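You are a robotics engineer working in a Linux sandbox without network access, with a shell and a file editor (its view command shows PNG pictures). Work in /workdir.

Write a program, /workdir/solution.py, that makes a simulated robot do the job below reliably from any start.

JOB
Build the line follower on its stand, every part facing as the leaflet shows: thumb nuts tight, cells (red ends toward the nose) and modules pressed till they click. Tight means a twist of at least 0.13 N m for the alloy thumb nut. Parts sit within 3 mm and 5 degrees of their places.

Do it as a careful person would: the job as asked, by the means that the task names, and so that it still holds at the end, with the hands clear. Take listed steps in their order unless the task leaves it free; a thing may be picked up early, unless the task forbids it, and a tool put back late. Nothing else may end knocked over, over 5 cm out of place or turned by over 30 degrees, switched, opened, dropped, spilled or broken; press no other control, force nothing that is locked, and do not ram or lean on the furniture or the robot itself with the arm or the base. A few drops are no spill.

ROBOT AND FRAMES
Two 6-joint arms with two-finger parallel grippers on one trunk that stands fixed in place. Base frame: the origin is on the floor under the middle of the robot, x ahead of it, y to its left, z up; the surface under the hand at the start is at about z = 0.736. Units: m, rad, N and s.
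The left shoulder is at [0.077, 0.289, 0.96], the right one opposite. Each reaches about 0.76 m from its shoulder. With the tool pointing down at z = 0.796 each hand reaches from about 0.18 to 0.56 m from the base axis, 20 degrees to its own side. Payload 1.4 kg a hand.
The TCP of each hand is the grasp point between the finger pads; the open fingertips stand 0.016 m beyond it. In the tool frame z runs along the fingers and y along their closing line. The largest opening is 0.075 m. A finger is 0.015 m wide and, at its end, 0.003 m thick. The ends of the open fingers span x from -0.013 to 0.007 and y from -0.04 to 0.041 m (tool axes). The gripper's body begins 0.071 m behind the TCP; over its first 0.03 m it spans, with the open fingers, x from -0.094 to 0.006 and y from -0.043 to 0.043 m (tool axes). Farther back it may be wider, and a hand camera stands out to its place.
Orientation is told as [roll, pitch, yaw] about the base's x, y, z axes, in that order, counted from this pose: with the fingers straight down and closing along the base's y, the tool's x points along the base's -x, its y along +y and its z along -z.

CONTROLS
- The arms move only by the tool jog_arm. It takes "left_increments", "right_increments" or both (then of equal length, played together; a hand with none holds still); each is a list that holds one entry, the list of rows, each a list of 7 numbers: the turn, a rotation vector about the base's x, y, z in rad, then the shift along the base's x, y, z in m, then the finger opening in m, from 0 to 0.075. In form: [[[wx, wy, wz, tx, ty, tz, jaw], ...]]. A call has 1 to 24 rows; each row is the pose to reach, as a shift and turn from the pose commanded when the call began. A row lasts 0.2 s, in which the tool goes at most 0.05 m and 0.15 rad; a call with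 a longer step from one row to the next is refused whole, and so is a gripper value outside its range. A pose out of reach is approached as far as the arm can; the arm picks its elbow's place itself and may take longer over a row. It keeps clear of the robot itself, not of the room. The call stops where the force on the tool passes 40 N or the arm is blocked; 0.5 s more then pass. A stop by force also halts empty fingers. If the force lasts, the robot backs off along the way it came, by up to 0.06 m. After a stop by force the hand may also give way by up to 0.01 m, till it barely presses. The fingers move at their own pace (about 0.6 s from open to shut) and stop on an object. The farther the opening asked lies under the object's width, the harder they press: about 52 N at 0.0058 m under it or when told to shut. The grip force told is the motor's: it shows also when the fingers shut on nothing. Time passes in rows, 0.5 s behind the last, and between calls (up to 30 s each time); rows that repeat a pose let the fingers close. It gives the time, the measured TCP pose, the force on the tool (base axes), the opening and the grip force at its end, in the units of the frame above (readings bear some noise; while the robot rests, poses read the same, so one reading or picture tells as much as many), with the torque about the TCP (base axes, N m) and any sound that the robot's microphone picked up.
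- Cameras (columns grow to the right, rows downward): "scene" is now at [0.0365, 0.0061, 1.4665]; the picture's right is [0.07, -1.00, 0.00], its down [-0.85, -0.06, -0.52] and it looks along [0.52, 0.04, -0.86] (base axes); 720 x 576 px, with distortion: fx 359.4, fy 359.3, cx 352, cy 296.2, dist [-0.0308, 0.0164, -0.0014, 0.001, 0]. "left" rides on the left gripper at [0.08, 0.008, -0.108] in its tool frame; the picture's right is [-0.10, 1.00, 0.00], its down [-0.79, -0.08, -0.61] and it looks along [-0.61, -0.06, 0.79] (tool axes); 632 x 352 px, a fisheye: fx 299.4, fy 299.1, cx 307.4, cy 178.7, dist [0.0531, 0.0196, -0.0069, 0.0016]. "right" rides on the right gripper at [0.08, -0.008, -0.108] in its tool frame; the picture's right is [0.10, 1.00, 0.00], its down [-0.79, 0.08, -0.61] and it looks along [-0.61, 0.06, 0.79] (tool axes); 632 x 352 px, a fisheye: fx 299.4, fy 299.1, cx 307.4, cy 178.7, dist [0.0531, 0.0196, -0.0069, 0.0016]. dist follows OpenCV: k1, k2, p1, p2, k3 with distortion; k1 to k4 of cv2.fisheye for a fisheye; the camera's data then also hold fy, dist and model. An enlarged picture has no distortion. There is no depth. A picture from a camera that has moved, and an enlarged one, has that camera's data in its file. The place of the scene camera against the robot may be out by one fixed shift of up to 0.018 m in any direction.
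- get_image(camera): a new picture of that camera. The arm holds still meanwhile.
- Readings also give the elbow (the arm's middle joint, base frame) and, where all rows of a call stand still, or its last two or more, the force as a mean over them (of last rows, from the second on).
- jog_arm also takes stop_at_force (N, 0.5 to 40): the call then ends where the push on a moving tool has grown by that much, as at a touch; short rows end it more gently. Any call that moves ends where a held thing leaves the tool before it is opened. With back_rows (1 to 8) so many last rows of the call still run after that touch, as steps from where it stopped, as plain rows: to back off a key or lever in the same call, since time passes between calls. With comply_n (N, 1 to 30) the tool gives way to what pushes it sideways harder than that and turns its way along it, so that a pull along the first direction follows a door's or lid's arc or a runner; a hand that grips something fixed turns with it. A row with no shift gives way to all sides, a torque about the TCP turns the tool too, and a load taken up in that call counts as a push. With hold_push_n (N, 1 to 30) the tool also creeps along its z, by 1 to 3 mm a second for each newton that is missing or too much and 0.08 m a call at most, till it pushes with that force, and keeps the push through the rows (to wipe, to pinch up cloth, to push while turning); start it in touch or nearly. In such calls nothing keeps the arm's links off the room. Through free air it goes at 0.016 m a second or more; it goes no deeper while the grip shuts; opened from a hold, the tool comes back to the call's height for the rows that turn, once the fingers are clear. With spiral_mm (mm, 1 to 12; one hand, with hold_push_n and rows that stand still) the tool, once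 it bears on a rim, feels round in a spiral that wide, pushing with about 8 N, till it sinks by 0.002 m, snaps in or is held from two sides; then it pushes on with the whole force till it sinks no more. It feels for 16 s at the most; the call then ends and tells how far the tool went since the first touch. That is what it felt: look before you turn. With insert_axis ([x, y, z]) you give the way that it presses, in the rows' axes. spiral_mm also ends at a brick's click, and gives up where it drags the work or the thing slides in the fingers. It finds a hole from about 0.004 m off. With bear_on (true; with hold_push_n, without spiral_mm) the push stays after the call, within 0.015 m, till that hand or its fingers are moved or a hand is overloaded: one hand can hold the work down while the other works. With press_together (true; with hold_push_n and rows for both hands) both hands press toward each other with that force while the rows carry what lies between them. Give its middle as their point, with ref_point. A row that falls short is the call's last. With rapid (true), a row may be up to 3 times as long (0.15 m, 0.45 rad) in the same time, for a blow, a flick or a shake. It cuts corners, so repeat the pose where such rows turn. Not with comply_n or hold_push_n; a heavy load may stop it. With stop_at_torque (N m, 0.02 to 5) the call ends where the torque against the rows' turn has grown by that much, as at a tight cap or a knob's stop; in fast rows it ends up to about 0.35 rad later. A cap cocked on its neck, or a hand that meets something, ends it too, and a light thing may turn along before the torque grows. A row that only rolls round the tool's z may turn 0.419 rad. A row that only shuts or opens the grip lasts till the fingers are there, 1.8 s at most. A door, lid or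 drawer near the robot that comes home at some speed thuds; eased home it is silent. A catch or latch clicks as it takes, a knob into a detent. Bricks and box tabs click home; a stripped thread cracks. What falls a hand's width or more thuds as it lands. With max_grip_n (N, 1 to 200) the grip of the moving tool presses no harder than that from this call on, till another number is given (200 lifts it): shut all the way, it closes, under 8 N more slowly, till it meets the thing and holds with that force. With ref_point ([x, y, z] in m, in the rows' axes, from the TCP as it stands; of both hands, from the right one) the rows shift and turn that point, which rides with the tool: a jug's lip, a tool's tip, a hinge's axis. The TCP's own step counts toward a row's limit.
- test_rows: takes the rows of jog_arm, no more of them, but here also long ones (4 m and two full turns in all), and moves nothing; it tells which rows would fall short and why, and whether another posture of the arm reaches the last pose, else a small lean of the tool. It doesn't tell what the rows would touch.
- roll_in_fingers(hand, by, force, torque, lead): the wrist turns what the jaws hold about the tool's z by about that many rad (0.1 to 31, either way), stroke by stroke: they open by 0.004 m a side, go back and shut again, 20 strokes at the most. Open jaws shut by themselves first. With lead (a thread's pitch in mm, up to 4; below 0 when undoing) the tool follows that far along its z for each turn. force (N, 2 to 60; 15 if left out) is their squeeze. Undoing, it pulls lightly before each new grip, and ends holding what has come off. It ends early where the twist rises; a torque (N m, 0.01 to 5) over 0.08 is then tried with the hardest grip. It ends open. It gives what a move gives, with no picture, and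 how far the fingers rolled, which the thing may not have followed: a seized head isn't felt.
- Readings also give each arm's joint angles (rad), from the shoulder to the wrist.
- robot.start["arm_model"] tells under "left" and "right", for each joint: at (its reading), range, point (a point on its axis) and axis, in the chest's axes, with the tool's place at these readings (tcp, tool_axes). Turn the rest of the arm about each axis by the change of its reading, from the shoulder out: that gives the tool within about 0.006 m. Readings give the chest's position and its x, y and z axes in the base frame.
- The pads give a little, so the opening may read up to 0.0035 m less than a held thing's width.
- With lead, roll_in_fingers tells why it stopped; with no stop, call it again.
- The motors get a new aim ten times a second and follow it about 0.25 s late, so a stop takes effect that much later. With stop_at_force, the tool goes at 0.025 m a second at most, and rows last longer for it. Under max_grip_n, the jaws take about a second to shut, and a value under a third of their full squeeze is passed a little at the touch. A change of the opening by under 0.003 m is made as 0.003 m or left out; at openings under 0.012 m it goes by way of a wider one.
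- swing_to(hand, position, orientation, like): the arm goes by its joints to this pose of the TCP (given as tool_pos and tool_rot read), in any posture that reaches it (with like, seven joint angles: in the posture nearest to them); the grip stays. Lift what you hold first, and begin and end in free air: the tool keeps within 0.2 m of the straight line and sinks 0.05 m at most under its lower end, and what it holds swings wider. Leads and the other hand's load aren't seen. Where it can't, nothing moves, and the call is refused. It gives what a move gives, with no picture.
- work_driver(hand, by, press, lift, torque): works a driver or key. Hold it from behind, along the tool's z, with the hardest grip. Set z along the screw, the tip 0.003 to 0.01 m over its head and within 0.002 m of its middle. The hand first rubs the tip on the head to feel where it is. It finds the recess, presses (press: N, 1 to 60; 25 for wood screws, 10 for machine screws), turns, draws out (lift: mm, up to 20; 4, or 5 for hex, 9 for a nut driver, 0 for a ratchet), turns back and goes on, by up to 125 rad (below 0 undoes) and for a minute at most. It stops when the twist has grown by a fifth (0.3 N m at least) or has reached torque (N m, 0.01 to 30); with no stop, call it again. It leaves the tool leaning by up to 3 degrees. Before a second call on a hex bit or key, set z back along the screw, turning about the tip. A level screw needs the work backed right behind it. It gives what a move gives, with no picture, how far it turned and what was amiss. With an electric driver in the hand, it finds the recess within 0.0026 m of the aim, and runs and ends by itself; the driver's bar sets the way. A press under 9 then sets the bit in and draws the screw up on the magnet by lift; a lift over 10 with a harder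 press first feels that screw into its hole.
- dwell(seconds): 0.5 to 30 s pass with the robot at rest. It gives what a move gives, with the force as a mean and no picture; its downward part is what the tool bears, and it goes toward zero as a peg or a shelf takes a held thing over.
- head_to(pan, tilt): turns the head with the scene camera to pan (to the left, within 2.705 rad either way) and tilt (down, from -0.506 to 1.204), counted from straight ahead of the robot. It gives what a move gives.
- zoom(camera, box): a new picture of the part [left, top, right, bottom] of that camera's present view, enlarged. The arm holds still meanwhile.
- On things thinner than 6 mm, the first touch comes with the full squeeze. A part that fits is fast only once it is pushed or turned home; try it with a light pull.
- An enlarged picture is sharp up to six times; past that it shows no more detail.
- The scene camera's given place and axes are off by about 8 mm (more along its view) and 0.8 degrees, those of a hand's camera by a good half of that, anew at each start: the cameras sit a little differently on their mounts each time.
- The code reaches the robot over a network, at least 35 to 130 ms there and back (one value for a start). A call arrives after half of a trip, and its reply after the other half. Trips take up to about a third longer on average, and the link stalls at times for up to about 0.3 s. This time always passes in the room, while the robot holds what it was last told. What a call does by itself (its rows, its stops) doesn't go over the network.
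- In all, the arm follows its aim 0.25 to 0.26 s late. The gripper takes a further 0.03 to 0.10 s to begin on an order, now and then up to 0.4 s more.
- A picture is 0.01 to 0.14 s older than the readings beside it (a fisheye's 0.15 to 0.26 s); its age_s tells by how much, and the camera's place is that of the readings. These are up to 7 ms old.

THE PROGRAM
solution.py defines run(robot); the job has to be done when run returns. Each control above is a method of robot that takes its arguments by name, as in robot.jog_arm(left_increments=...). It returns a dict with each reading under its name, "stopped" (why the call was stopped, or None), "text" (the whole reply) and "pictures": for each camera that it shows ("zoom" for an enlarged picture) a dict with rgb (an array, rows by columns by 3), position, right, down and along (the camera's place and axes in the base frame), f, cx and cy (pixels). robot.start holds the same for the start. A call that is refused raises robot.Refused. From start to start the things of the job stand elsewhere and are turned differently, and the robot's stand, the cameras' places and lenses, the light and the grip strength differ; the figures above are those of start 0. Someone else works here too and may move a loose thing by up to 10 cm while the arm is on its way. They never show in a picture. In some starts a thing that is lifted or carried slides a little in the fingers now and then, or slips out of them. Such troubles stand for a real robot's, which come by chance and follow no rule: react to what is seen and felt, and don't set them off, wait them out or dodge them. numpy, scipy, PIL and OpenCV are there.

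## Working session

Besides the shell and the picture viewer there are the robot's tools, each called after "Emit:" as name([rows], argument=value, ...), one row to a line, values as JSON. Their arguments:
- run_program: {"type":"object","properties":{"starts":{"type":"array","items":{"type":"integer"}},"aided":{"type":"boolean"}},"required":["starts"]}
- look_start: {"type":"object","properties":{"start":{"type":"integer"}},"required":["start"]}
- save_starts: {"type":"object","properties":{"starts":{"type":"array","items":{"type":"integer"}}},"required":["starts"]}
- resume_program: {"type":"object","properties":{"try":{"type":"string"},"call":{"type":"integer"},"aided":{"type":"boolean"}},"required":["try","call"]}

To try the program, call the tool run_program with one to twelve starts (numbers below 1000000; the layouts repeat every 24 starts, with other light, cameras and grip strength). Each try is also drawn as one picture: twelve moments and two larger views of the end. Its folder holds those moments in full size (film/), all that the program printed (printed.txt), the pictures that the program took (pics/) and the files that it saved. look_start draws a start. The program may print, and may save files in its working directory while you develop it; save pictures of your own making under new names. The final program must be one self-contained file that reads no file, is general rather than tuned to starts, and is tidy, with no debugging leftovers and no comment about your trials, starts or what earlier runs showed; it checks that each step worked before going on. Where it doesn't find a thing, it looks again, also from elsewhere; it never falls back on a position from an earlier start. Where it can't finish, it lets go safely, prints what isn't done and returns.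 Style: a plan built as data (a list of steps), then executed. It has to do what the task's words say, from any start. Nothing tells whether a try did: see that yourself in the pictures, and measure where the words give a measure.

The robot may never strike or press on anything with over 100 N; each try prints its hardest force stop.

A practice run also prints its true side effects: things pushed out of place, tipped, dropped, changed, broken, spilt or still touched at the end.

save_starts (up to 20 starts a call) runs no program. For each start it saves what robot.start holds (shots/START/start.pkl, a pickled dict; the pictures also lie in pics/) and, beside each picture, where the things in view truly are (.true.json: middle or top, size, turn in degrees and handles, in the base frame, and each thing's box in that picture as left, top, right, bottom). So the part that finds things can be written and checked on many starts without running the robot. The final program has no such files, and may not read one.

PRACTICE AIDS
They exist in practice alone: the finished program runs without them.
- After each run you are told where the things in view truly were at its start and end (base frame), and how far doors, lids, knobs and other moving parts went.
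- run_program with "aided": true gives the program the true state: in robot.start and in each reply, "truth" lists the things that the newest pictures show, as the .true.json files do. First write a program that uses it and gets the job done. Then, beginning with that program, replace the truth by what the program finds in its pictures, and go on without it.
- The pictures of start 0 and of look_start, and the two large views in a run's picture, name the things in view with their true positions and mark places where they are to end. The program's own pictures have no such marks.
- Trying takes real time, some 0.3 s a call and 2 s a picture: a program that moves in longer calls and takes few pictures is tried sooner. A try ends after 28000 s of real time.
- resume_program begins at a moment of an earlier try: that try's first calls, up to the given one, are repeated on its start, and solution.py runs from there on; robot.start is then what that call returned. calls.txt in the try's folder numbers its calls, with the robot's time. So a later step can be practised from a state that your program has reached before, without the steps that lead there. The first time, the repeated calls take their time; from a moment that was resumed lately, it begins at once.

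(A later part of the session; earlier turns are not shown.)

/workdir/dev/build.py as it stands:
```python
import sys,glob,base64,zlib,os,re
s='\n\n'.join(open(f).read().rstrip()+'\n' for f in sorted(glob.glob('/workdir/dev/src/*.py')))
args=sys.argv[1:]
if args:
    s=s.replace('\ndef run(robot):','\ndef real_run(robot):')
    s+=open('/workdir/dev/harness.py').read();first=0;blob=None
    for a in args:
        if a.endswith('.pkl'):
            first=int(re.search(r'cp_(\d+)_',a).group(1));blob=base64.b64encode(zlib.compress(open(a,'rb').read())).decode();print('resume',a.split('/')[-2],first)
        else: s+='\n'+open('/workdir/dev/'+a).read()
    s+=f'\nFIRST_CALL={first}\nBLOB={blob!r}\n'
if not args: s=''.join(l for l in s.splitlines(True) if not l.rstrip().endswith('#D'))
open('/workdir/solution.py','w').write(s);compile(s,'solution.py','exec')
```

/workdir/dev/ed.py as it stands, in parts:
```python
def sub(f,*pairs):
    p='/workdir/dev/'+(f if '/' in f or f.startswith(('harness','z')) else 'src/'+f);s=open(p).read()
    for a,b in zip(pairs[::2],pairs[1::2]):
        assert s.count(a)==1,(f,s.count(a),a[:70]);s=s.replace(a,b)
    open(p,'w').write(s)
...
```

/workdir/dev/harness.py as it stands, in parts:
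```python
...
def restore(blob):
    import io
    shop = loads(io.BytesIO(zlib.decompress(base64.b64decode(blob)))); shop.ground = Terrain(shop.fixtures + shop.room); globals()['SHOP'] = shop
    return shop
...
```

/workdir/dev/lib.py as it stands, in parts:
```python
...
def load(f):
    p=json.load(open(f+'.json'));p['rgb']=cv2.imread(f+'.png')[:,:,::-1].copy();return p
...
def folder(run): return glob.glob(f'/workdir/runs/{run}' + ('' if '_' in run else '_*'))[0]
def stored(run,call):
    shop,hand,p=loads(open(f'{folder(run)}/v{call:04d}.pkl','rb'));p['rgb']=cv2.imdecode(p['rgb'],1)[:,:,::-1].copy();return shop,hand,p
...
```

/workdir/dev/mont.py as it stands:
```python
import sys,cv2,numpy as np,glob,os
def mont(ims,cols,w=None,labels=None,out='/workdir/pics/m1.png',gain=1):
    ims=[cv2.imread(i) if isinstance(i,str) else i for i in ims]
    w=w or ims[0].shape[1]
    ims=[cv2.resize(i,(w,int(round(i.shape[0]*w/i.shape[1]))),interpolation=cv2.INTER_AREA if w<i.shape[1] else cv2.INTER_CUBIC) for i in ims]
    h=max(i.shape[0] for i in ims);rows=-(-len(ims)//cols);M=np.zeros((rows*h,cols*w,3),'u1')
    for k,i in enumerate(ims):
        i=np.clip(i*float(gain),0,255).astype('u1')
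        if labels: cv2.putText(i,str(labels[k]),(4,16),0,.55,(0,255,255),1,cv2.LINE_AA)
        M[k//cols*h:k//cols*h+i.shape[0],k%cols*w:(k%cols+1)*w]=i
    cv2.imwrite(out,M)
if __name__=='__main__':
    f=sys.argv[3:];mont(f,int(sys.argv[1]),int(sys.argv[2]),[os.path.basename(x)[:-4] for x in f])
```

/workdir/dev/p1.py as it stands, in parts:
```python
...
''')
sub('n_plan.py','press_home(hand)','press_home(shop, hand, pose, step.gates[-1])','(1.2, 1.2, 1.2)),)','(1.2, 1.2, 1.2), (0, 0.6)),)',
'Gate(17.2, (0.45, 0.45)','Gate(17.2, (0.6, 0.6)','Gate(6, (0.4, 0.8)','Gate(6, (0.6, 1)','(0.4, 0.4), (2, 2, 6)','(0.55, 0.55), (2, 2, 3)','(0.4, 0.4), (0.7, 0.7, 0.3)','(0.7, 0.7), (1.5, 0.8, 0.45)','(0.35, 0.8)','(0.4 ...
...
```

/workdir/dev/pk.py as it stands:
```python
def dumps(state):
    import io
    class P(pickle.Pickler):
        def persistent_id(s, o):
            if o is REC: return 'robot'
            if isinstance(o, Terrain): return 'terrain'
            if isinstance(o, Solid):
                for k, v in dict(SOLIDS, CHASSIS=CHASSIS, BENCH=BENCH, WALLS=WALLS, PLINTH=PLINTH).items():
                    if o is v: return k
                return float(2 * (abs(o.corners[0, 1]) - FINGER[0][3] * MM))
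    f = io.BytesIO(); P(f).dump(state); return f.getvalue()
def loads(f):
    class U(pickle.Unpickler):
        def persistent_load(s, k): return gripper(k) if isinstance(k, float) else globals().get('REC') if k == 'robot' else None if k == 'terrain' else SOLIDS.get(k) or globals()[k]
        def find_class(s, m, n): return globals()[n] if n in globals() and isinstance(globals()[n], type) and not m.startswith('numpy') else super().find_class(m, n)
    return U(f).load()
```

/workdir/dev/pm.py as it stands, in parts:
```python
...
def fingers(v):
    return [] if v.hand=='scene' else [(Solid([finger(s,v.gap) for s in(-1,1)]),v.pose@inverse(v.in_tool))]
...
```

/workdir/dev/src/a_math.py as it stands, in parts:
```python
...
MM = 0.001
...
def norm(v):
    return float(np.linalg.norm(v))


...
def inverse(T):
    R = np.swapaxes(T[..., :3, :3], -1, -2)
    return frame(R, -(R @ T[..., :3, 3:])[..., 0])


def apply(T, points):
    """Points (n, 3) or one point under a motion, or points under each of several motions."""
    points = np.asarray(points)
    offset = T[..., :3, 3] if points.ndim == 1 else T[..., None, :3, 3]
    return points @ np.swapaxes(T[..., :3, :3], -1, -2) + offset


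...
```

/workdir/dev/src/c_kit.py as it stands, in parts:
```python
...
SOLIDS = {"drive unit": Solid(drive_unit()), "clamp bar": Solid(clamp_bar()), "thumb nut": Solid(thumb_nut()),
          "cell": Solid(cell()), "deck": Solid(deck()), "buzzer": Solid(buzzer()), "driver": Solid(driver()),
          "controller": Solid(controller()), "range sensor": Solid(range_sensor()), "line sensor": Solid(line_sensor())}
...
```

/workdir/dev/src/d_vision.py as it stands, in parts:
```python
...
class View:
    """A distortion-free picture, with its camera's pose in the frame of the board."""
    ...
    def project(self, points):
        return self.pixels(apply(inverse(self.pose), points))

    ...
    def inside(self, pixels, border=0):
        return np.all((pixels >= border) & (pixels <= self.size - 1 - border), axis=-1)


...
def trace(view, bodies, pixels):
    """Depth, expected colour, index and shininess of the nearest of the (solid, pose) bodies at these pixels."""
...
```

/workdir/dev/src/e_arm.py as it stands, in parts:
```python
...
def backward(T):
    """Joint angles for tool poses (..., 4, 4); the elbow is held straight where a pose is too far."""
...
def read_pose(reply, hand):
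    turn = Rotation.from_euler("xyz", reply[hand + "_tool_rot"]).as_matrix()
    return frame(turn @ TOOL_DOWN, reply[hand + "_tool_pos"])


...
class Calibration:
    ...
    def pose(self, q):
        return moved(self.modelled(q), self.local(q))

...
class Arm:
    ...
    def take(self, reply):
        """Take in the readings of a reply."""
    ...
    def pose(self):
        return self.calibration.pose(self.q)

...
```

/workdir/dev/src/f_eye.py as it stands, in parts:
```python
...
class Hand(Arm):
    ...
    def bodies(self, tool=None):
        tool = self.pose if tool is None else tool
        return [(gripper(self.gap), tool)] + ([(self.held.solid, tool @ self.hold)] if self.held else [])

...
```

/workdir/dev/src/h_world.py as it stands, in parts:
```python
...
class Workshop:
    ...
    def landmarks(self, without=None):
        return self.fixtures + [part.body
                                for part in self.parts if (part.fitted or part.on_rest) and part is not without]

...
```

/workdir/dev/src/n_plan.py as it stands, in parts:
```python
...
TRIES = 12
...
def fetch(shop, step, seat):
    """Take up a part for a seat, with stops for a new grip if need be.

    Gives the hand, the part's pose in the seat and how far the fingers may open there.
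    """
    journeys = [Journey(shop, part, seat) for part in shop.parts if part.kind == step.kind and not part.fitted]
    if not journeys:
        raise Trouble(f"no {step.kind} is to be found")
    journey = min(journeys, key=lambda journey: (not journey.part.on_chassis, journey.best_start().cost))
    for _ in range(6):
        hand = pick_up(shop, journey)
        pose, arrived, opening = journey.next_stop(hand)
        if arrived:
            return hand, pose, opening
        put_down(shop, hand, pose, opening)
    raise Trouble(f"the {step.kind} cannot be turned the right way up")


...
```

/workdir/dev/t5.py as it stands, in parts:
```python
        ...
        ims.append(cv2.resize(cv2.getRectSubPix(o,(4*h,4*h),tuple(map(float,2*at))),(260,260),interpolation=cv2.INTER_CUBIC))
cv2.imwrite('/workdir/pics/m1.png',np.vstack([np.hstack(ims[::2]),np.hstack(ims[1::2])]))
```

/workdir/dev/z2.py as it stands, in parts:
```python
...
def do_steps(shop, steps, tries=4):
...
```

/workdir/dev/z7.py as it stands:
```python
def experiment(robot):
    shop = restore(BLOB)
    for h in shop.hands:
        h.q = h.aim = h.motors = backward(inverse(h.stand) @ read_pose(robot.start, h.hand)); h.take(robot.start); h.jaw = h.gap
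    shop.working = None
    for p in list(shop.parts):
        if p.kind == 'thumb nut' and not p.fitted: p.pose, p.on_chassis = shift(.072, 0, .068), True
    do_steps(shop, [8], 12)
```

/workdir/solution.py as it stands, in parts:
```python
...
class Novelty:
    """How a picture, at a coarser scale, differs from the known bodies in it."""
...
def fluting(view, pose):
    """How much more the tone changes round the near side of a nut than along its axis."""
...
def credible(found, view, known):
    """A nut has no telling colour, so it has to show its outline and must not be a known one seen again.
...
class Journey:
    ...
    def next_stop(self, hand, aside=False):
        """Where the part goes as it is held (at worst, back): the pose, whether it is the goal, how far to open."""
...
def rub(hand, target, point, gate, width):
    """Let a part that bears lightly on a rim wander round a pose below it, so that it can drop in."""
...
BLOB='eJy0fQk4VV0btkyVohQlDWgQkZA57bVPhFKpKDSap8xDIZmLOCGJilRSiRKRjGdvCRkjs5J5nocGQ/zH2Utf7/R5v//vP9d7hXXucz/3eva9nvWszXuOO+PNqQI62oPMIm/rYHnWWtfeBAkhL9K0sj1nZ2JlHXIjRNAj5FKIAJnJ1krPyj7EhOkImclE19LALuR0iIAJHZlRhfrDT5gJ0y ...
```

```bash
cd /workdir/dev; ./L 057 150 | grep -v -E " look |nudge|travel|\[\]$" | head -24; python - <<'E'
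from lib import *
P=np.array([.079,.021,.030]);ims=[]
for f in sorted(glob.glob(folder('057')+'/v*.pkl'))[20:330]:
    n=int(f[-8:-4]);shop,hand,p=stored('057',n)
    v=View(p,hand.camera);at=v.project(P)
    if p['f']>420 or not v.inside(at[None],20)[0] or norm(P-v.pose[:3,3])>.3: continue
    d=trace(v,shop.landmarks()+hand.bodies(),at[None])[0][0]
    if d<apply(inverse(v.pose),P)[2]-.008: continue
    h=int(v.f*.04/norm(v.pose[:3,3]-P));a=np.clip(v.rgb[...,::-1]*(130/v.level),0,255).astype('u1')
    ims.append(cv2.resize(cv2.getRectSubPix(a,(2*h,2*h),tuple(map(float,at))),(260,260),interpolation=cv2.INTER_CUBIC));cv2.putText(ims[-1],str(n),(3,14),0,.5,(0,255,255),1)
    if len(ims)==6: break
cv2.imwrite('/workdir/pics/m1.png',np.hstack(ims))
E
```

```text
[426 1199s] === STEP 8 rear nut on the deck
[426 1199s] start thumb nut 5.36 left width 17.8 33.8 skew 0.0 along [-0.25 0.43 -0.87] tip [-1.68 2.92 3.67] 1
[430 1202s] located thumb nut 0.2 [-0.27 0.04 0. 0.13 1.26 -0.15]
[436 1202s] study [87.82 50.01 7.] [('thum', 4, -290, 270, 0.41), ('thum', 4, -290, 270, 0.41), ('thum', 173, -295, 257, 0.37)]
[439 1202s] study [10.71 4.18 63.] [('thum', 171, -168, 268, 0.49), ('thum', 2, -157, 284, 0.41), ('thum', 171, -168, 268, 0.49)]
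[439 1202s] TROUBLE the thumb nut is no longer where it was
[445 1211s] study [99.38 12.05 33.85] [('thum', 117, -86, 366, 0.92), ('thum', 62, -108, 369, 0.8), ('thum', 117, -86, 366, 0.92)]
[445 1211s] start thumb nut 27.3 right width 17.8 22.8 skew 0.0 along [0.33 0.62 -0.72] tip [1.79 -0. 9.51] 43
[450 1238s] study [93.07 -2.73 61.97] [('thum', 118, 56, 246, 0.87), ('thum', 118, 56, 246, 0.87), ('thum', 58, 44, 259, 0.84)]
[450 1238s] found off by [-1.46 0.31 -0.5 -0.33 -0.91 0.31]
[451 1241s] at grip [-0.13 -0.17 0.25 -1.07 -1.13 -1.07]
[453 1244s] settled [0.28 -0.19 -0.58 0.07 -0.35 -0.06] [0.84 -0.68 0.19]
[454 1245s] gripped 16.2 of 17.8 55.4
[456 1247s] held 0.86 [-0.03 1.57 -0.01 -0.4 -0.04 0.]
[456 1247s] stop 22.74 False [20. -200. -5.98] tilt 180.0 along [0.08 0.3 -0.95] 33.8
[458 1253s] held 0.8 [0.04 -1.01 0.01 -0.16 0.02 -0.01]
[459 1255s] put down [0.43 -0.96 -0.09 2.46 0.27 0.86] [3.3 -1.25 3.99]
[461 1257s] start thumb nut 18.17 right width 17.8 33.8 skew 0.0 along [0.13 0.48 -0.87] tip [2.12 -0. 9.17] 43
[464 1260s] study [22.56 -199.69 -5.98] [('thum', 179, 455, 237, 0.93), ('thum', 179, 455, 237, 0.93), ('thum', 179, 452, 236, 0.94), ('thum', 0, 465,
[464 1260s] found off by [-0. 0. 0.7 2.45 1.05 0.13]
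[465 1263s] at grip [0.08 -0.11 0.22 -1.24 -1.11 0.36]
[466 1264s] settled [0.11 -0.07 0.14 -0.97 -0.26 0.34] [1.73 -0.86 -0.11]
[467 1265s] gripped 15.7 of 17.8 58.5
[469 1267s] held 0.97 [0.01 0.15 0.01 -0.57 0.05 -0.03]
```

View /workdir/pics/m1.png

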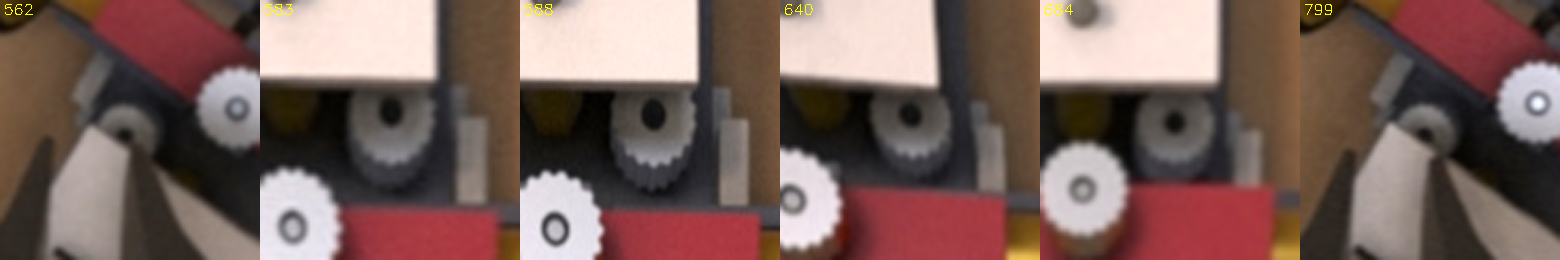

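```bash
cd /workdir/dev; ./L 057 150 | grep -v -E " look |nudge|travel|\[\]$|study|found off|at grip|settled" | awk '/^\[469/,/no thumb nut/' | head -50; sed -n '/^def grips_of/,/^def tools_at/p' src/j_grips.py
```

```text
[469 1267s] held 0.97 [0.01 0.15 0.01 -0.57 0.05 -0.03]
[469 1267s] stop 14.96 False [170.02 -209.97 -2.22] tilt 101.9 along [-0.75 -0.01 -0.66] 33.8
[471 1271s] held 0.98 [-0.01 -0.08 -0. -0.02 -0.03 0.02]
[472 1274s] put down [-0.05 -0.12 -0.01 0.02 -0.57 -0.3] [0.13 -2.98 4.46]
[474 1276s] start thumb nut 8.03 left width 17.8 33.8 skew 0.0 along [0.77 -0. -0.64] tip [1.05 0.28 5.26] 43
[482 1291s] gripped 15.4 of 17.8 59.0
[484 1293s] held 0.6 [0.02 -0.56 0.06 0.93 0.22 0.07]
[484 1293s] stop 3.83 True [72. -0. 63.] tilt 0.0 along [-0.32 0.56 -0.76] 33.8
[486 1297s] held 0.71 [-0.01 0.06 -0.03 -0.07 -0.07 -0.01]
[488 1299s] held 0.63 [0.02 -0.24 0.03 0.17 0.1 0.02]
[488 1299s] line up [-0.55 0.15 0.07 -0.83 -1.75 -3.56] [-0.28 0.07 0.02 -0.05 -2.16 -1.78]
[496 1310s] lined [-1.54 0.12 -0.6 1.31 -1.3 -1.67]
[497 1311s] dipped [3.96 0.68 1.9 -1.59 2.82 12.98] gate 6.5 [-6.13 -5.29 5.65]
[498 1311s] held 0.64 [0.01 -0.03 0.01 0.03 0.04 0.]
[498 1311s] seen [4.18 0.65 1.92 -0.32 1.6 13.75]
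[500 1316s] held 0.57 [-0.02 0.4 -0.05 -0.2 -0.16 -0.03]
[500 1316s] rubbed [1.95 -0.02 0.02 -1.37 6.45 10.23]
[501 1319s] SOUND stopped in row 8 (left hand): the held thing left the tool; the commanded pose is now the measured one
[502 1320s] TROUBLE the thumb nut slipped out of the fingers
[573 1436s] TROUBLE no thumb nut is to be found
def grips_of(kind, spacing=10):
    found = []
    for pinch in PINCHES[kind]:
        axes = rot(np.radians([*pinch.slant, 0])).T
        closing, flat = axes[pinch.axis], np.delete(axes, pinch.axis, 0)
        middle, width = closing * np.mean(pinch.faces) * MM, np.ptp(pinch.faces) * MM
        u0, u1, v0, v1 = pinch.patch
        patch = np.mgrid[u0:u1 + 0.1:0.5, v0:v1 + 0.1:0.5].reshape(2, -1).T * MM @ flat + middle
        for angle, side, (u, v, cost) in itertools.product(np.arange(0, 360, spacing) * DEG, SIDES, pinch.anchors):
            along = -np.array([np.sin(angle), np.cos(angle)]) @ flat
            R = np.c_[np.cross(side * closing, along), side * closing, along]
            least = np.inf
            for past in (0, 2, 4.5, 8):
                pose = frame(R, np.array([u, v]) * MM @ flat + middle - R @ [-MM, 0, (15.5 - past) * MM])
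                x, _, z = apply(inverse(pose), patch).T / MM
                on_pad = (z < 14.3) & (z > -8) & (x < 5.5) & (x > -5.3 + 0.82 * (z - 14.7))
                length = np.sqrt(12 * (x[on_pad].var() + z[on_pad].var())) if on_pad.any() else 0
                deep = 15.5 - z[on_pad].min() if on_pad.any() else 0
                total = cost + 7 / max(length, 0.1) + 3 / max(deep, 0.1)
                if length > 4 and deep > 3 and total < least - 0.05:
                    least = total
                    found.append((pose, width, total))
    strays = [FINGERTIPS + np.array([x, 0, z]) * 2 * MM
              for x, z in ((0, 0), (-1, 0), (-0.7, 0.7), (0, 1), (0.7, 0.7), (1, 0))]
    fingers, body = np.vstack([*strays, FINGER_ROOTS]), HAND_BODY[::2] + 0.004 * UP
    found = [(pose, width, cost, OPEN) for pose, width, cost in found
             if not pierces(SOLIDS[kind], apply(pose, np.vstack([opened(fingers, width + 0.002), body])))]
    found += socket_grips() if kind == "deck" else []
    return Grips(*map(np.array, zip(*found)))


def tools_at(kind, pose, grips, tipping=0.0):
```

```bash
cd /workdir/dev; ./M 057 3 520 488_held 498_held 500_held; ./L 057 150 | awk '/^\[488/,/^\[497/' | grep nudge; sed -n '/^def tools_at/,/^class Journey/p' src/j_grips.py
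```

```text
[489 1301s] nudge [0. 5.02 0. 0. 7.2 -25.63] [0. 1.79 -4.43 -2.18 0.84 -17.03] 
[490 1303s] nudge [-6.19 13.29 0. 0. -19.98 -25.32] [-9.44 12.07 -3.84 3.26 -32.4 -27.32] 
[491 1304s] nudge [0. 6.95 0. 0. 0. 0.] [0. -0.9 2.26 -1.71 -0.49 0.] 
[492 1305s] nudge [0. 6.87 0. 0. 0. 4.02] [0. 1.24 -0.46 -0.05 -2.25 0.] 
[493 1306s] nudge [0. 6.52 0. 0. 0. 5.1] [0. 0.83 0.37 0.23 -4.08 11.43] 
[494 1308s] nudge [3.19 0. 0. 0. 19.59 -11.68] [0.69 -1.37 1.76 -3.03 -0.03 -10.29] 
[495 1309s] nudge [0. 4.79 0. 0. 8.39 -2.66] [0. 1.04 -1.65 0.39 0. -1.84] 
[496 1310s] nudge [0. 4.66 0. 0. 8.23 -5.69] [0. 0.28 -0.1 -0.36 0. -4.93] 
def tools_at(kind, pose, grips, tipping=0.0):
    """The tool's pose for each likeness of a part's pose (rows) and each grip (columns).

    A tool that would lean far can lean less by tipping the part onto an edge, from where it settles by itself.
    """
    tools = (pose @ SYMMETRIES[kind])[:, None] @ grips.poses
    if not tipping:
        return tools
    tipped = tools @ frame(rot_y(-np.sign(tools[..., 2, 0]) * tipping))
    outline = apply(inverse(grips.poses), SOLIDS[kind].corners)
    tipped[..., :2, 3] += np.einsum("lgab,gb->lga", (tools - tipped)[..., :2, :3], outline.mean(1))
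    tipped[..., 2,
           3] += np.subtract(*(np.einsum("lgb,gnb->lgn", T[..., 2, :3], outline).min(2) for T in (tools, tipped)))
    return np.where(tools[..., 2:3, 2:3] > -np.cos(38 * DEG), tipped, np.eye(4))


def holds(hand, tools, grips, terrain, leeway=0.0, care=1, rise=0.03):
    """What it costs to hold a part with each of these tool poses (infinite where it cannot be done),
    and how far the fingers may open there. Care puts more weight on an easy posture and a free view."""
    costs, openings = np.full(tools.shape[:2], np.inf), np.zeros(tools.shape[:2])
    at = np.array(np.nonzero((tools[..., 2, 2] < -0.45) & (np.abs(tools[..., 2, 1]) < 0.62)))
    at = at[:, terrain.clearance(apply(tools[tuple(at)], HAND_OUTLINE), 7) > 0.004 - 3 * leeway]
    q = hand.calibration.rough_joints(tools[tuple(at)] + np.multiply.outer([0, rise], shift(z=1) - np.eye(4))[:, None])
    effort = strain(q, 50 * leeway).max(0)
    at, q, effort = at[:, effort < 1], q[0, effort < 1], effort[effort < 1]
    if not len(q):
        return costs, openings
    tool, width = tools[tuple(at)], grips.widths[at[1]]
    body = np.minimum(terrain.clearance(apply(tool, HAND_BODY), 7) - 0.004, plinth_clearance(hand, q)) + 3 * leeway
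    body = np.minimum(body, terrain.clearance(arm_spine(hand.calibration, q), ARM_RADIUS + 5) - ARM_RADIUS * MM
                      + 10 * leeway)
    flatness = np.linalg.norm(tool[:, :2, :3] @ unit(SIGHT_LINE[-1] - SIGHT_LINE[0]), axis=1)
    cost = (8 * (care - 1) * np.maximum(flatness - 0.6, 0) ** 2 + 3 * tool[:, 2, 1] ** 2
            + care * (3 * effort ** 2 + (np.arccos(np.minimum(-tool[:, 2, 2], 1)) / 0.8) ** 2)
            + np.where(body > 0, np.clip(1 - body / 0.01, 0, 1), np.inf)
            + 2 * care * (terrain.clearance(apply(tool, SIGHT_LINE)) < 0))
    for mishap in hand.mishaps:
        cost += 2.5 * np.exp(-np.sum((difference(tool, mishap) / np.repeat([0.25, 0.04], 3)) ** 2, axis=1))
    tips = terrain.clearance(apply(tool, opened(FINGERTIPS, width + 0.001)))
    for room, price in ROOMS[::-1]:
        opening = np.minimum(width + 2 * room, grips.widest[at[1]])
        tips = np.minimum(tips, terrain.clearance(apply(tool, opened(FINGERTIPS, opening)), 0 if leeway else 1))
        roots = terrain.clearance(apply(tool, opened(FINGER_ROOTS, opening)), 2 if leeway else 3)
        total = cost + price + np.where(np.minimum(tips, roots - MM) > 0.4 * MM - leeway,
                                        np.clip(1 - tips / 0.002, 0, 2), np.inf)
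        better = total < costs[tuple(at)]
        costs[tuple(at[:, better])], openings[tuple(at[:, better])] = total[better], opening[better]
    return costs, openings


def free_places(kind, terrain):
    """A few places before the chassis where a part can be put down, with level ground and room round them."""
    radius = int(np.max(np.linalg.norm(SOLIDS[kind].corners - SOLIDS[kind].middle, axis=1)) / MM) + 8
    cells = np.mgrid[-0.3:0.31:0.01, -0.31:-0.04:0.01, 0:0.005:0.01].reshape(3, -1).T
    level = np.where(over_board(cells), 0, TABLE)
    to_edge = np.abs(cells[:, 1] - BOARD_LOW[1]) / MM
    cost = np.where((to_edge > radius) & (terrain.height(cells, radius) < level + MM), 0.0, np.inf)
    for reach, price in ((25, 1.0), (50, 0.5)):
        cost += price * np.clip((terrain.height(cells, radius + reach) - level) / 0.02, 0, 1.5)
    places = []
    for x in (0.02, 0.17, -0.15):
        best = np.argmin(cost + np.linalg.norm(cells - [x, -0.19, 0], axis=1) / 0.08)
        if np.isfinite(cost[best]):
            places.append(cells[best])
            cost[np.linalg.norm(cells - cells[best], axis=1) < 0.06] = np.inf
    return places


@dataclass
class Start:
    """How a part is taken up; the shutting fingers turn it on the spot by the skew."""
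    cost: float
    hand: Hand
    grip: np.ndarray
    width: float
    opening: float
    widest: float
    skew: float


class Journey:
```

View /workdir/pics/m1.png

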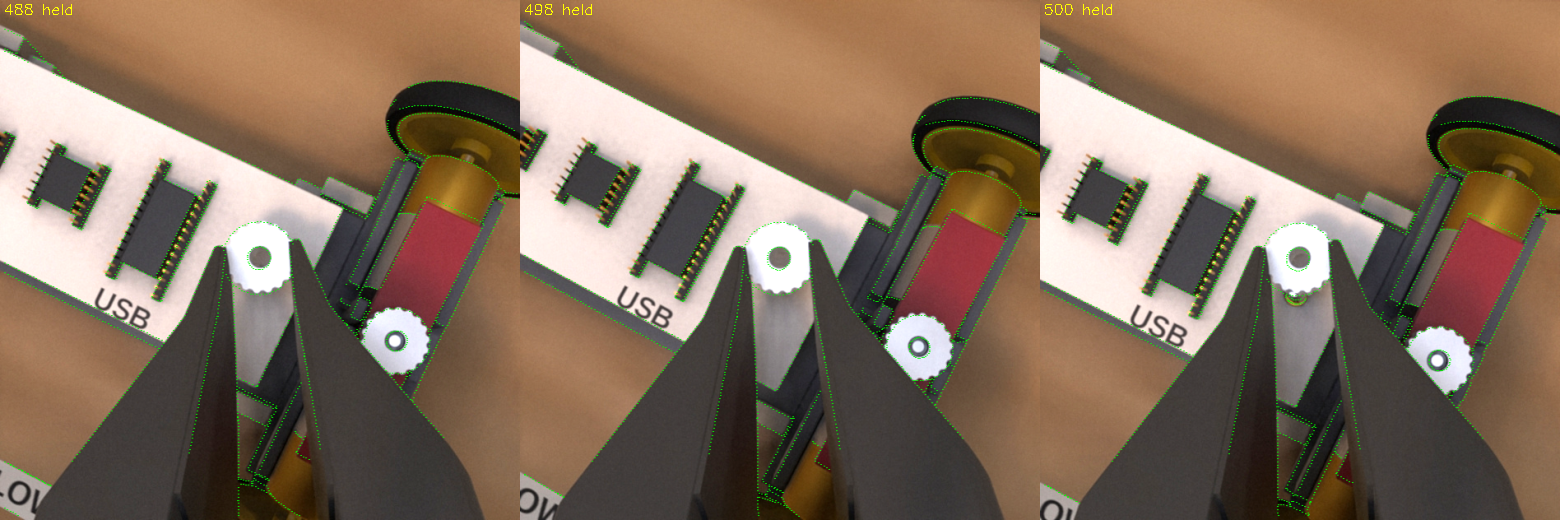

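```bash
cd /workdir/dev; ./L 057 170 | awk '/^\[472/,/^\[486/' | grep -v -E "nudge"; python - <<'E'
from lib import *
L=pickle.load(open(folder('057')+'/log.pkl','rb'))
for n in (471,479,484,486,488,498,500):
    shop,hand,p=stored('057',n)
    tr=[apply(inverse(shop.true),np.array(t['centre'])) for t in L[n-426][2].get('truth') or [] if 'nut' in t['name']]
    mid=apply(hand.load,SOLIDS['thumb nut'].middle) if hand.held else [q for q in shop.parts if q.kind=='thumb nut' and not q.fitted][0].middle
    print(n,(mid/MM).round(1),(min(tr,key=lambda t:norm(t-mid))/MM).round(1))
E
sed -n '/^class Journey/,$p' src/j_grips.py | grep -v '#D'
```

```text
[472 1274s] put down [-0.05 -0.12 -0.01 0.02 -0.57 -0.3] [0.13 -2.98 4.46]
[474 1276s] start thumb nut 8.03 left width 17.8 33.8 skew 0.0 along [0.77 -0. -0.64] tip [1.05 0.28 5.26] 43
[475 1280s] travel right 13 to [406.61 -340.26 334.14] miss [-0.33 0.01 -0.45 0.46 -2.77 1.34] None
[477 1285s] travel left 19 to [156.82 -208.4 31.47] miss [-0.11 0.14 -0.15 -1.24 -1.76 -4.11] None
[478 1285s] look 0.96 100 [0. 0. 0. 0. 0. 0.]
[479 1285s] study [170.04 -210.54 -3.28] [('thum', 90, -56, 269, 0.69), ('thum', 90, -56, 269, 0.69), ('thum', 89, -61, 268, 0.51)]
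[479 1285s] found off by [0. -0.02 -1.19 -3.84 -1.49 -0.11]
[480 1289s] at grip [0.48 -0.13 0.08 0.04 1.02 0.65]
[481 1290s] settled [0.24 -0.11 0.16 0.05 0.4 -0.22] [-0.92 -0.36 2.8]
[482 1291s] gripped 15.4 of 17.8 59.0
[484 1293s] look 0.88 37 [0. 0. 0. 0. 0. 0.]
[484 1293s] held 0.6 [0.02 -0.56 0.06 0.93 0.22 0.07]
[484 1293s] stop 3.83 True [72. -0. 63.] tilt 0.0 along [-0.32 0.56 -0.76] 33.8
[485 1297s] travel left 14 to [76.65 -10.98 96.35] miss [-0.72 0.54 -0.35 -0.17 -2.19 -3.96] None
[486 1297s] look 0.82 644 [-0.14 0.02 -0.28 -0.45 1.23 0.74]
471 [ 170.1 -214.1   13.7] [ 172.7 -214.5   13.5]
479 [ 170.  -210.5   -3.3] [ 173.  -210.6   -3.5]
484 [ 164.8 -207.1   25.6] [ 172.4 -206.5   24.5]
486 [71.8 -2.3 85.7] [70.8  0.1 79.5]
488 [73.2  2.1 80.4] [73.1  2.9 73.5]
498 [70.5  2.4 80.8] [71.   2.  74.5]
500 [72.7  5.5 78.8] [70.5  7.1 70.5]
class Journey:
    """The cheapest way to bring a part to its goal, with as many stops on the bench for a new grip as it takes."""

    def __init__(self, shop, part, goal):
        self.hands, self.part, self.terrain = shop.hands, part, shop.terrain(part)
        self.grips, self.stops, self.remaining = grips_of(part.kind), [goal], np.zeros(1)
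        self.charted, self.widest = False, OPEN
        self.onward = {hand: self.costs(hand, goal) + self.grips.costs for hand in self.hands}

    def costs(self, hand, pose, tipping=0.0):
        tools = tools_at(self.part.kind, pose, self.grips, tipping)
        return holds(hand, tools, self.grips, self.terrain, 0, self.care(pose))[0].min(0)

    def care(self, pose):
        """An upright hand on a bent arm is steadiest, which counts at the goal, most of all for pressing."""
        if pose is not self.stops[0]:
            return 1
        return 7 if self.part.kind in SOCKETS else 1.5 if self.part.kind == "drive unit" else 4

    def chart(self):
        """Work out what the rest of the journey costs from each way of lying at each free place."""
        kind, self.charted = self.part.kind, True
        for place in free_places(kind, self.terrain):
            for R, firm in stances(kind):
                self.stops += [lying(kind, turn, place, self.terrain) for turn in headings(kind, R, 30 * DEG) if firm]
        leaving, arriving = {}, {}
        for hand in self.hands:
            costs = np.array([[self.costs(hand, stop, tipping) + price for stop in self.stops]
                              for tipping, price in TIPPINGS[:-1]])
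            leaving[hand], arriving[hand] = costs[0], np.vstack([costs[0, :1], costs.min(0)[1:]])
        self.remaining = np.r_[0, np.full(len(self.stops) - 1, np.inf)]
        for _ in range(5):
            self.remaining[1:] = STOP_COST + np.min([(leaving[hand] + self.onward[hand]).min(1) for hand in self.hands],
                                                    0)[1:]
            self.onward = {hand: (arriving[hand] + self.remaining[:, None]).min(0) + self.grips.costs
                           for hand in self.hands}
        self.remaining = np.minimum(self.remaining, 10 * STOP_COST)

    def cheapest(self, grips, onward, skew=0.0):
        """The best start with some grips, given what each hand's way onward costs with each of them."""
        kind, starts = self.part.kind, []
        tools = tools_at(kind, turn_about(rot_z(skew), self.part.middle) @ self.part.pose, grips)
        for hand in self.hands:
            costs, openings = holds(hand, tools, grips, self.terrain)
            roomy = (openings - 0.002) * np.cos(skew) > grips.widths + 0.014 * abs(np.sin(skew))
            turning = 0.1 * (3 - np.sum(tools[..., :3, :3] * hand.pose[:3, :3], axis=(2, 3)))
            costs += onward[hand] + turning + np.where(roomy, abs(skew) / 0.15, np.inf)
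            at = likeness, k = np.unravel_index(np.argmin(costs), costs.shape)
            starts.append(Start(costs[at], hand, SYMMETRIES[kind][likeness] @ grips.poses[k], grips.widths[k],
                                openings[at], grips.widest[k], skew))
        return min(starts, key=lambda start: start.cost)

    def best_start(self):
        return self.cheapest(self.grips, self.onward)

    def any_start(self, spacing=10, skews=(0,)):
        """The easiest way to take the part up, wherever it may lead."""
        grips = grips_of(self.part.kind, spacing)
        return min((self.cheapest(grips, dict.fromkeys(self.hands, grips.costs), skew) for skew in skews),
                   key=lambda start: start.cost)

    def start(self):
        if self.best_start().cost > STOP_COST + 3 and not self.charted:
            self.chart()
        start = self.best_start()
        if not np.isfinite(start.cost):
            start = self.any_start(2.5, SKEWS)
        self.widest = start.widest
        return start

    def next_stop(self, hand, aside=False):
        """Where the part goes as it is held (at worst, back): the pose, whether it is the goal, how far to open."""
        if aside and not self.charted:
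            self.chart()
        grip, best = Grips(*(np.array([value])
                             for value in (inverse(hand.hold), hand.width, 0, self.widest))), (np.inf,)
        for (tipping, price), k in itertools.product(TIPPINGS, np.argsort(self.remaining)):
            if self.remaining[k] + price < best[0] and (k or not (aside or tipping)):
                tools = tools_at(self.part.kind, self.stops[k], grip, tipping)
                drop = np.clip(-self.terrain.clearance(apply(tools, opened(FINGERTIPS, hand.width))), 0,
                               0.008 * bool(k))
                tools[..., 2, 3] += drop
                costs, openings = holds(hand, tools, grip, self.terrain, 1.5 * MM, self.care(self.stops[k]))
                costs += (drop / 0.003) ** 2
                cost, at = costs.min() + price + self.remaining[k], (np.argmin(costs), 0)
                best = (cost, tools[at] @ hand.hold, k == 0, openings[at]) if cost < best[0] else best
        if len(best) == 1 and not self.charted:
            self.chart()
            return self.next_stop(hand)
        if len(best) == 1:
            return self.part.pose, False, min(hand.width + 0.008, self.widest)
        return best[1:]
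```

```bash
cd /workdir/dev; python - <<'E'
from ed import sub
sub('n_plan.py','''    Gives the hand, the part's pose in the seat and how far the fingers may open there.
''','''    A nut is always stood upright first, as only then is it known how deep it sits in the fingers.
    Gives the hand, the part's pose in the seat and how far the fingers may open there.
''','''        pose, arrived, opening = journey.next_stop(hand)
''','''        pose, arrived, opening = journey.next_stop(hand, step.kind == "thumb nut" and journey.part.pose[2, 2] < 0.9)
''')
E
python build.py z2.py z7.py ../runs/054_start102/cp_0426_after7.pkl; sed -i 's/\[8\], 12)/[8], 5)/' ../solution.py
```

```text
resume 054_start102 426
```

Emit:
resume_program(try="053_start102", call=656, aided=true)

```text
start 102: the program ran to its end; ended at 1543 s after 222 calls; force stops 0; side effects: none; picture: runs/058_start102/film.png
truly, at the start (base frame, m): drive unit middle [0.523, 0.401, 0.782], turned -85.0 degrees; drive unit middle [0.532, 0.301, 0.782], turned -85.0 degrees; clamp bar middle [0.479, 0.474, 0.764], turned -85.0 degrees; upper deck middle [0.621, -0.181, 0.766], turned -85.0 degrees; lithium cell middle [0.402, 0.137, 0.758], turned 81.0 degrees; line sensor middle [0.474, -0.114, 0.756], turned 27.0 degrees; lithium cell middle [0.61, 0.29, 0.758], turned 107.0 degrees; line sensor middle [0.398, -0.135, 0.744], turned -136.0 degrees; alloy thumb nut middle [0.65, -0.039, 0.755], turned -162.0 degrees; alloy thumb nut middle [0.377, -0.009, 0.743], turned -70.0 degrees; alloy thumb nut middle [0.444, -0.034, 0.755], turned -1.0 degrees; controller board middle [0.487, -0.351, 0.756], turned -112.0 degrees; driver module middle [0.534, -0.251, 0.758], turned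 23.0 degrees; buzzer module middle [0.521, -0.166, 0.759], turned -117.0 degrees; range sensor middle [0.465, -0.221, 0.757], turned 144.0 degrees; robot chassis middle [0.533, 0.083, 0.787], turned -85.0 degrees
truly, at the end (base frame, m): drive unit middle [0.584, -0.027, 0.786], turned 95.0 degrees; drive unit middle [0.502, -0.034, 0.786], turned -85.0 degrees; clamp bar middle [0.542, -0.03, 0.801], turned 94.0 degrees; upper deck middle [0.534, 0.072, 0.808], turned -85.0 degrees; line sensor middle [0.474, -0.114, 0.756], turned 27.0 degrees; lithium cell middle [0.516, 0.07, 0.784], turned -86.0 degrees; line sensor middle [0.398, -0.135, 0.744], turned -136.0 degrees; alloy thumb nut middle [0.543, -0.03, 0.81], turned -39.0 degrees; alloy thumb nut middle [0.529, 0.131, 0.812], turned 52.0 degrees; alloy thumb nut middle [0.542, -0.003, 0.781], turned -9.0 degrees; controller board middle [0.487, -0.351, 0.756], turned -112.0 degrees; driver module middle [0.534, -0.251, 0.758], turned 23.0 degrees; buzzer module middle [0.521, -0.165, 0.759], turned -117.0 degrees; range sensor middle [0.465, -0.221, 0.757], turned 144.0 degrees
TROUBLE the thumb nut is no longer where it was
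TROUBLE the fingers have missed the thumb nut
TROUBLE the thumb nut is no longer where it was
TROUBLE the thumb nut is no longer where it was
TROUBLE no thumb nut is to be found
FAILED at step 8
calls 648 sim 1543 real 384
```

```bash
cd /workdir/dev; ./L 058 140 | grep -v -E " look |nudge|travel|\[\]$" | grep -E "start|TROUBLE|grip|settled|rake|found off|study.*\[\('thum', [0-9]+, -?[0-9]+, [0-9]+, 0.[6-9]" | head -30
```

```text
[426 1199s] start thumb nut 5.36 left width 17.8 33.8 skew 0.0 along [-0.25 0.43 -0.87] tip [-1.68 2.92 3.67] 1
[439 1202s] TROUBLE the thumb nut is no longer where it was
[445 1210s] study [98.42 12.05 34.88] [('thum', 105, -204, 344, 0.66), ('thum', 67, -126, 354, 0.61), ('thum', 4, -433, 380, 0.38), ('thum',
[465 1240s] study [114.36 -0.09 66.82] [('thum', 39, 72, 48, 0.94), ('thum', 140, -282, 333, 0.52), ('thum', 39, 72, 48, 0.94)]
[480 1261s] study [70.65 2.15 62.39] [('thum', 117, -15, 253, 0.89), ('thum', 117, -15, 253, 0.89)]
[480 1261s] start thumb nut 27.88 right width 17.8 22.8 skew 0.0 along [0.31 0.63 -0.71] tip [0. -1.79 9.51] 43
[485 1285s] study [92.56 -2.69 61.7] [('thum', 118, 62, 247, 0.91), ('thum', 118, 62, 247, 0.91), ('thum', 60, 43, 252, 0.87)]
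[485 1285s] found off by [-0.8 0.34 -1.24 0.69 -0.31 0.18]
[486 1288s] at grip [-0. 0.15 0.1 -1.47 -0.33 -2.14]
[487 1289s] settled [0.57 -0.87 -0.11 -0.77 -0.21 -0.65] [-0.9 1.18 0.61]
[488 1290s] gripped 0.0 of 17.8 42.6
[488 1290s] TROUBLE the fingers have missed the thumb nut
[489 1291s] start thumb nut 27.68 left width 17.8 22.8 skew 0.0 along [0.32 0.62 -0.72] tip [-0. -2.65 9.36] 43
[499 1311s] TROUBLE the thumb nut is no longer where it was
[547 1381s] start thumb nut inf left width 17.8 0.0 skew -40.0 along [-0.53 -0.67 0.52] tip [0. -1. 5.] 43
[554 1399s] TROUBLE the thumb nut is no longer where it was
[645 1534s] TROUBLE no thumb nut is to be found
```

```bash
cd /workdir/dev; ls ../runs/055_start102/cp*; head -2 ../runs/055_start102/calls.txt; tail -5 ../runs/055_start102/calls.txt; cat > z8.py <<'E'
def experiment(robot):
    shop = restore(BLOB)
    for h in shop.hands:
        h.q = h.aim = h.motors = backward(inverse(h.stand) @ read_pose(robot.start, h.hand)); h.take(robot.start); h.jaw = h.gap; h.mishaps = ()
    shop.working = None
    do_steps(shop, [8], 5)
E
python build.py z2.py z8.py ../runs/055_start102/cp_0511_after8.pkl
```

```text
../runs/055_start102/cp_0511_after8.pkl
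1 0.1 s zoom
2 3.2 s zoom
740 1370.7 s zoom
741 1372.1 s jog_arm
742 1376.5 s jog_arm
743 1377.3 s swing_to
744 1378.3 s jog_arm
resume 055_start102 511
```

```bash
cd /workdir; ls; ls dev dev/src; wc -l solution.py final_053.py; ls -d tries/* 2>/dev/null | tail -8
```

```text
dev
final_053.py
pics
runs
shots
solution.py
start0
dev:
B
C
K
L
M
T
V
a.out
an4.py
an5.py
an6.py
b.out
b1.py
b2.py
ba.py
build.py
cal9.pkl
crops.py
d_patch.py
e1.py
e2.py
e3.py
e4.py
e5.py
e6.py
e7.py
ed.py
f1.py
f10.py
f11.py
f2.py
f3.py
f4.py
f5.py
f6.py
f7.py
f8.py
f9.py
flex.py
fr1.py
g1.py
g2.py
g3.py
g4.py
g5.py
g6.py
g7.py
g8.py
g9.py
grip7.pkl
grip7b.pkl
harness.py
jl.py
k1.py
k2.py
k3.py
k4.py
k5.py
k6.py
kin0.py
lags.py
lib.py
mont.py
o1.txt
o2.txt
ortho0.py
ortho1.py
p1.py
par.json
pk.py
pm.py
poses9.pkl
poses9b.pkl
poses9w.pkl
r1.py
sheet.py
src
sv.py
t1.py
t2.py
t3.py
t4.py
t5.py
t6.py
t7.pkl
t7.py
t8.py
t9.py
tidy.py
truth.py
u1.py
u2.py
u3.py
u4.py
u5.py
u6.out
u6.py
u7.py
u8.py
u9.py
v1.py
v2.py
v3.py
v4.py
v5.py
v6.py
w0.py
w1.py
w10.py
w11.py
w12.py
w13.py
w14.py
w15.py
w16.py
w17.py
w2.py
w3.py
w4.py
w5.py
w6.py
w7.py
w8.py
w9.py
wrap.py
x1.py
x2.py
x3.py
x4.py
x_base.py
y0.py
y1.py
y2.py
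y3.py
y4.py
y5.py
y6.py
z1.py
z2.py
z3.py
z4.py
z5.py
z6.py
z7.py
z8.py

dev/src:
a_math.py
b_solid.py
c_kit.py
d_vision.py
e_arm.py
f_eye.py
g_room.py
g_sight.py
h_world.py
i_search.py
j_grips.py
k_handle.py
l_fit.py
m_nut.py
n_plan.py
  3170 solution.py
  2968 final_053.py
  6138 total
```

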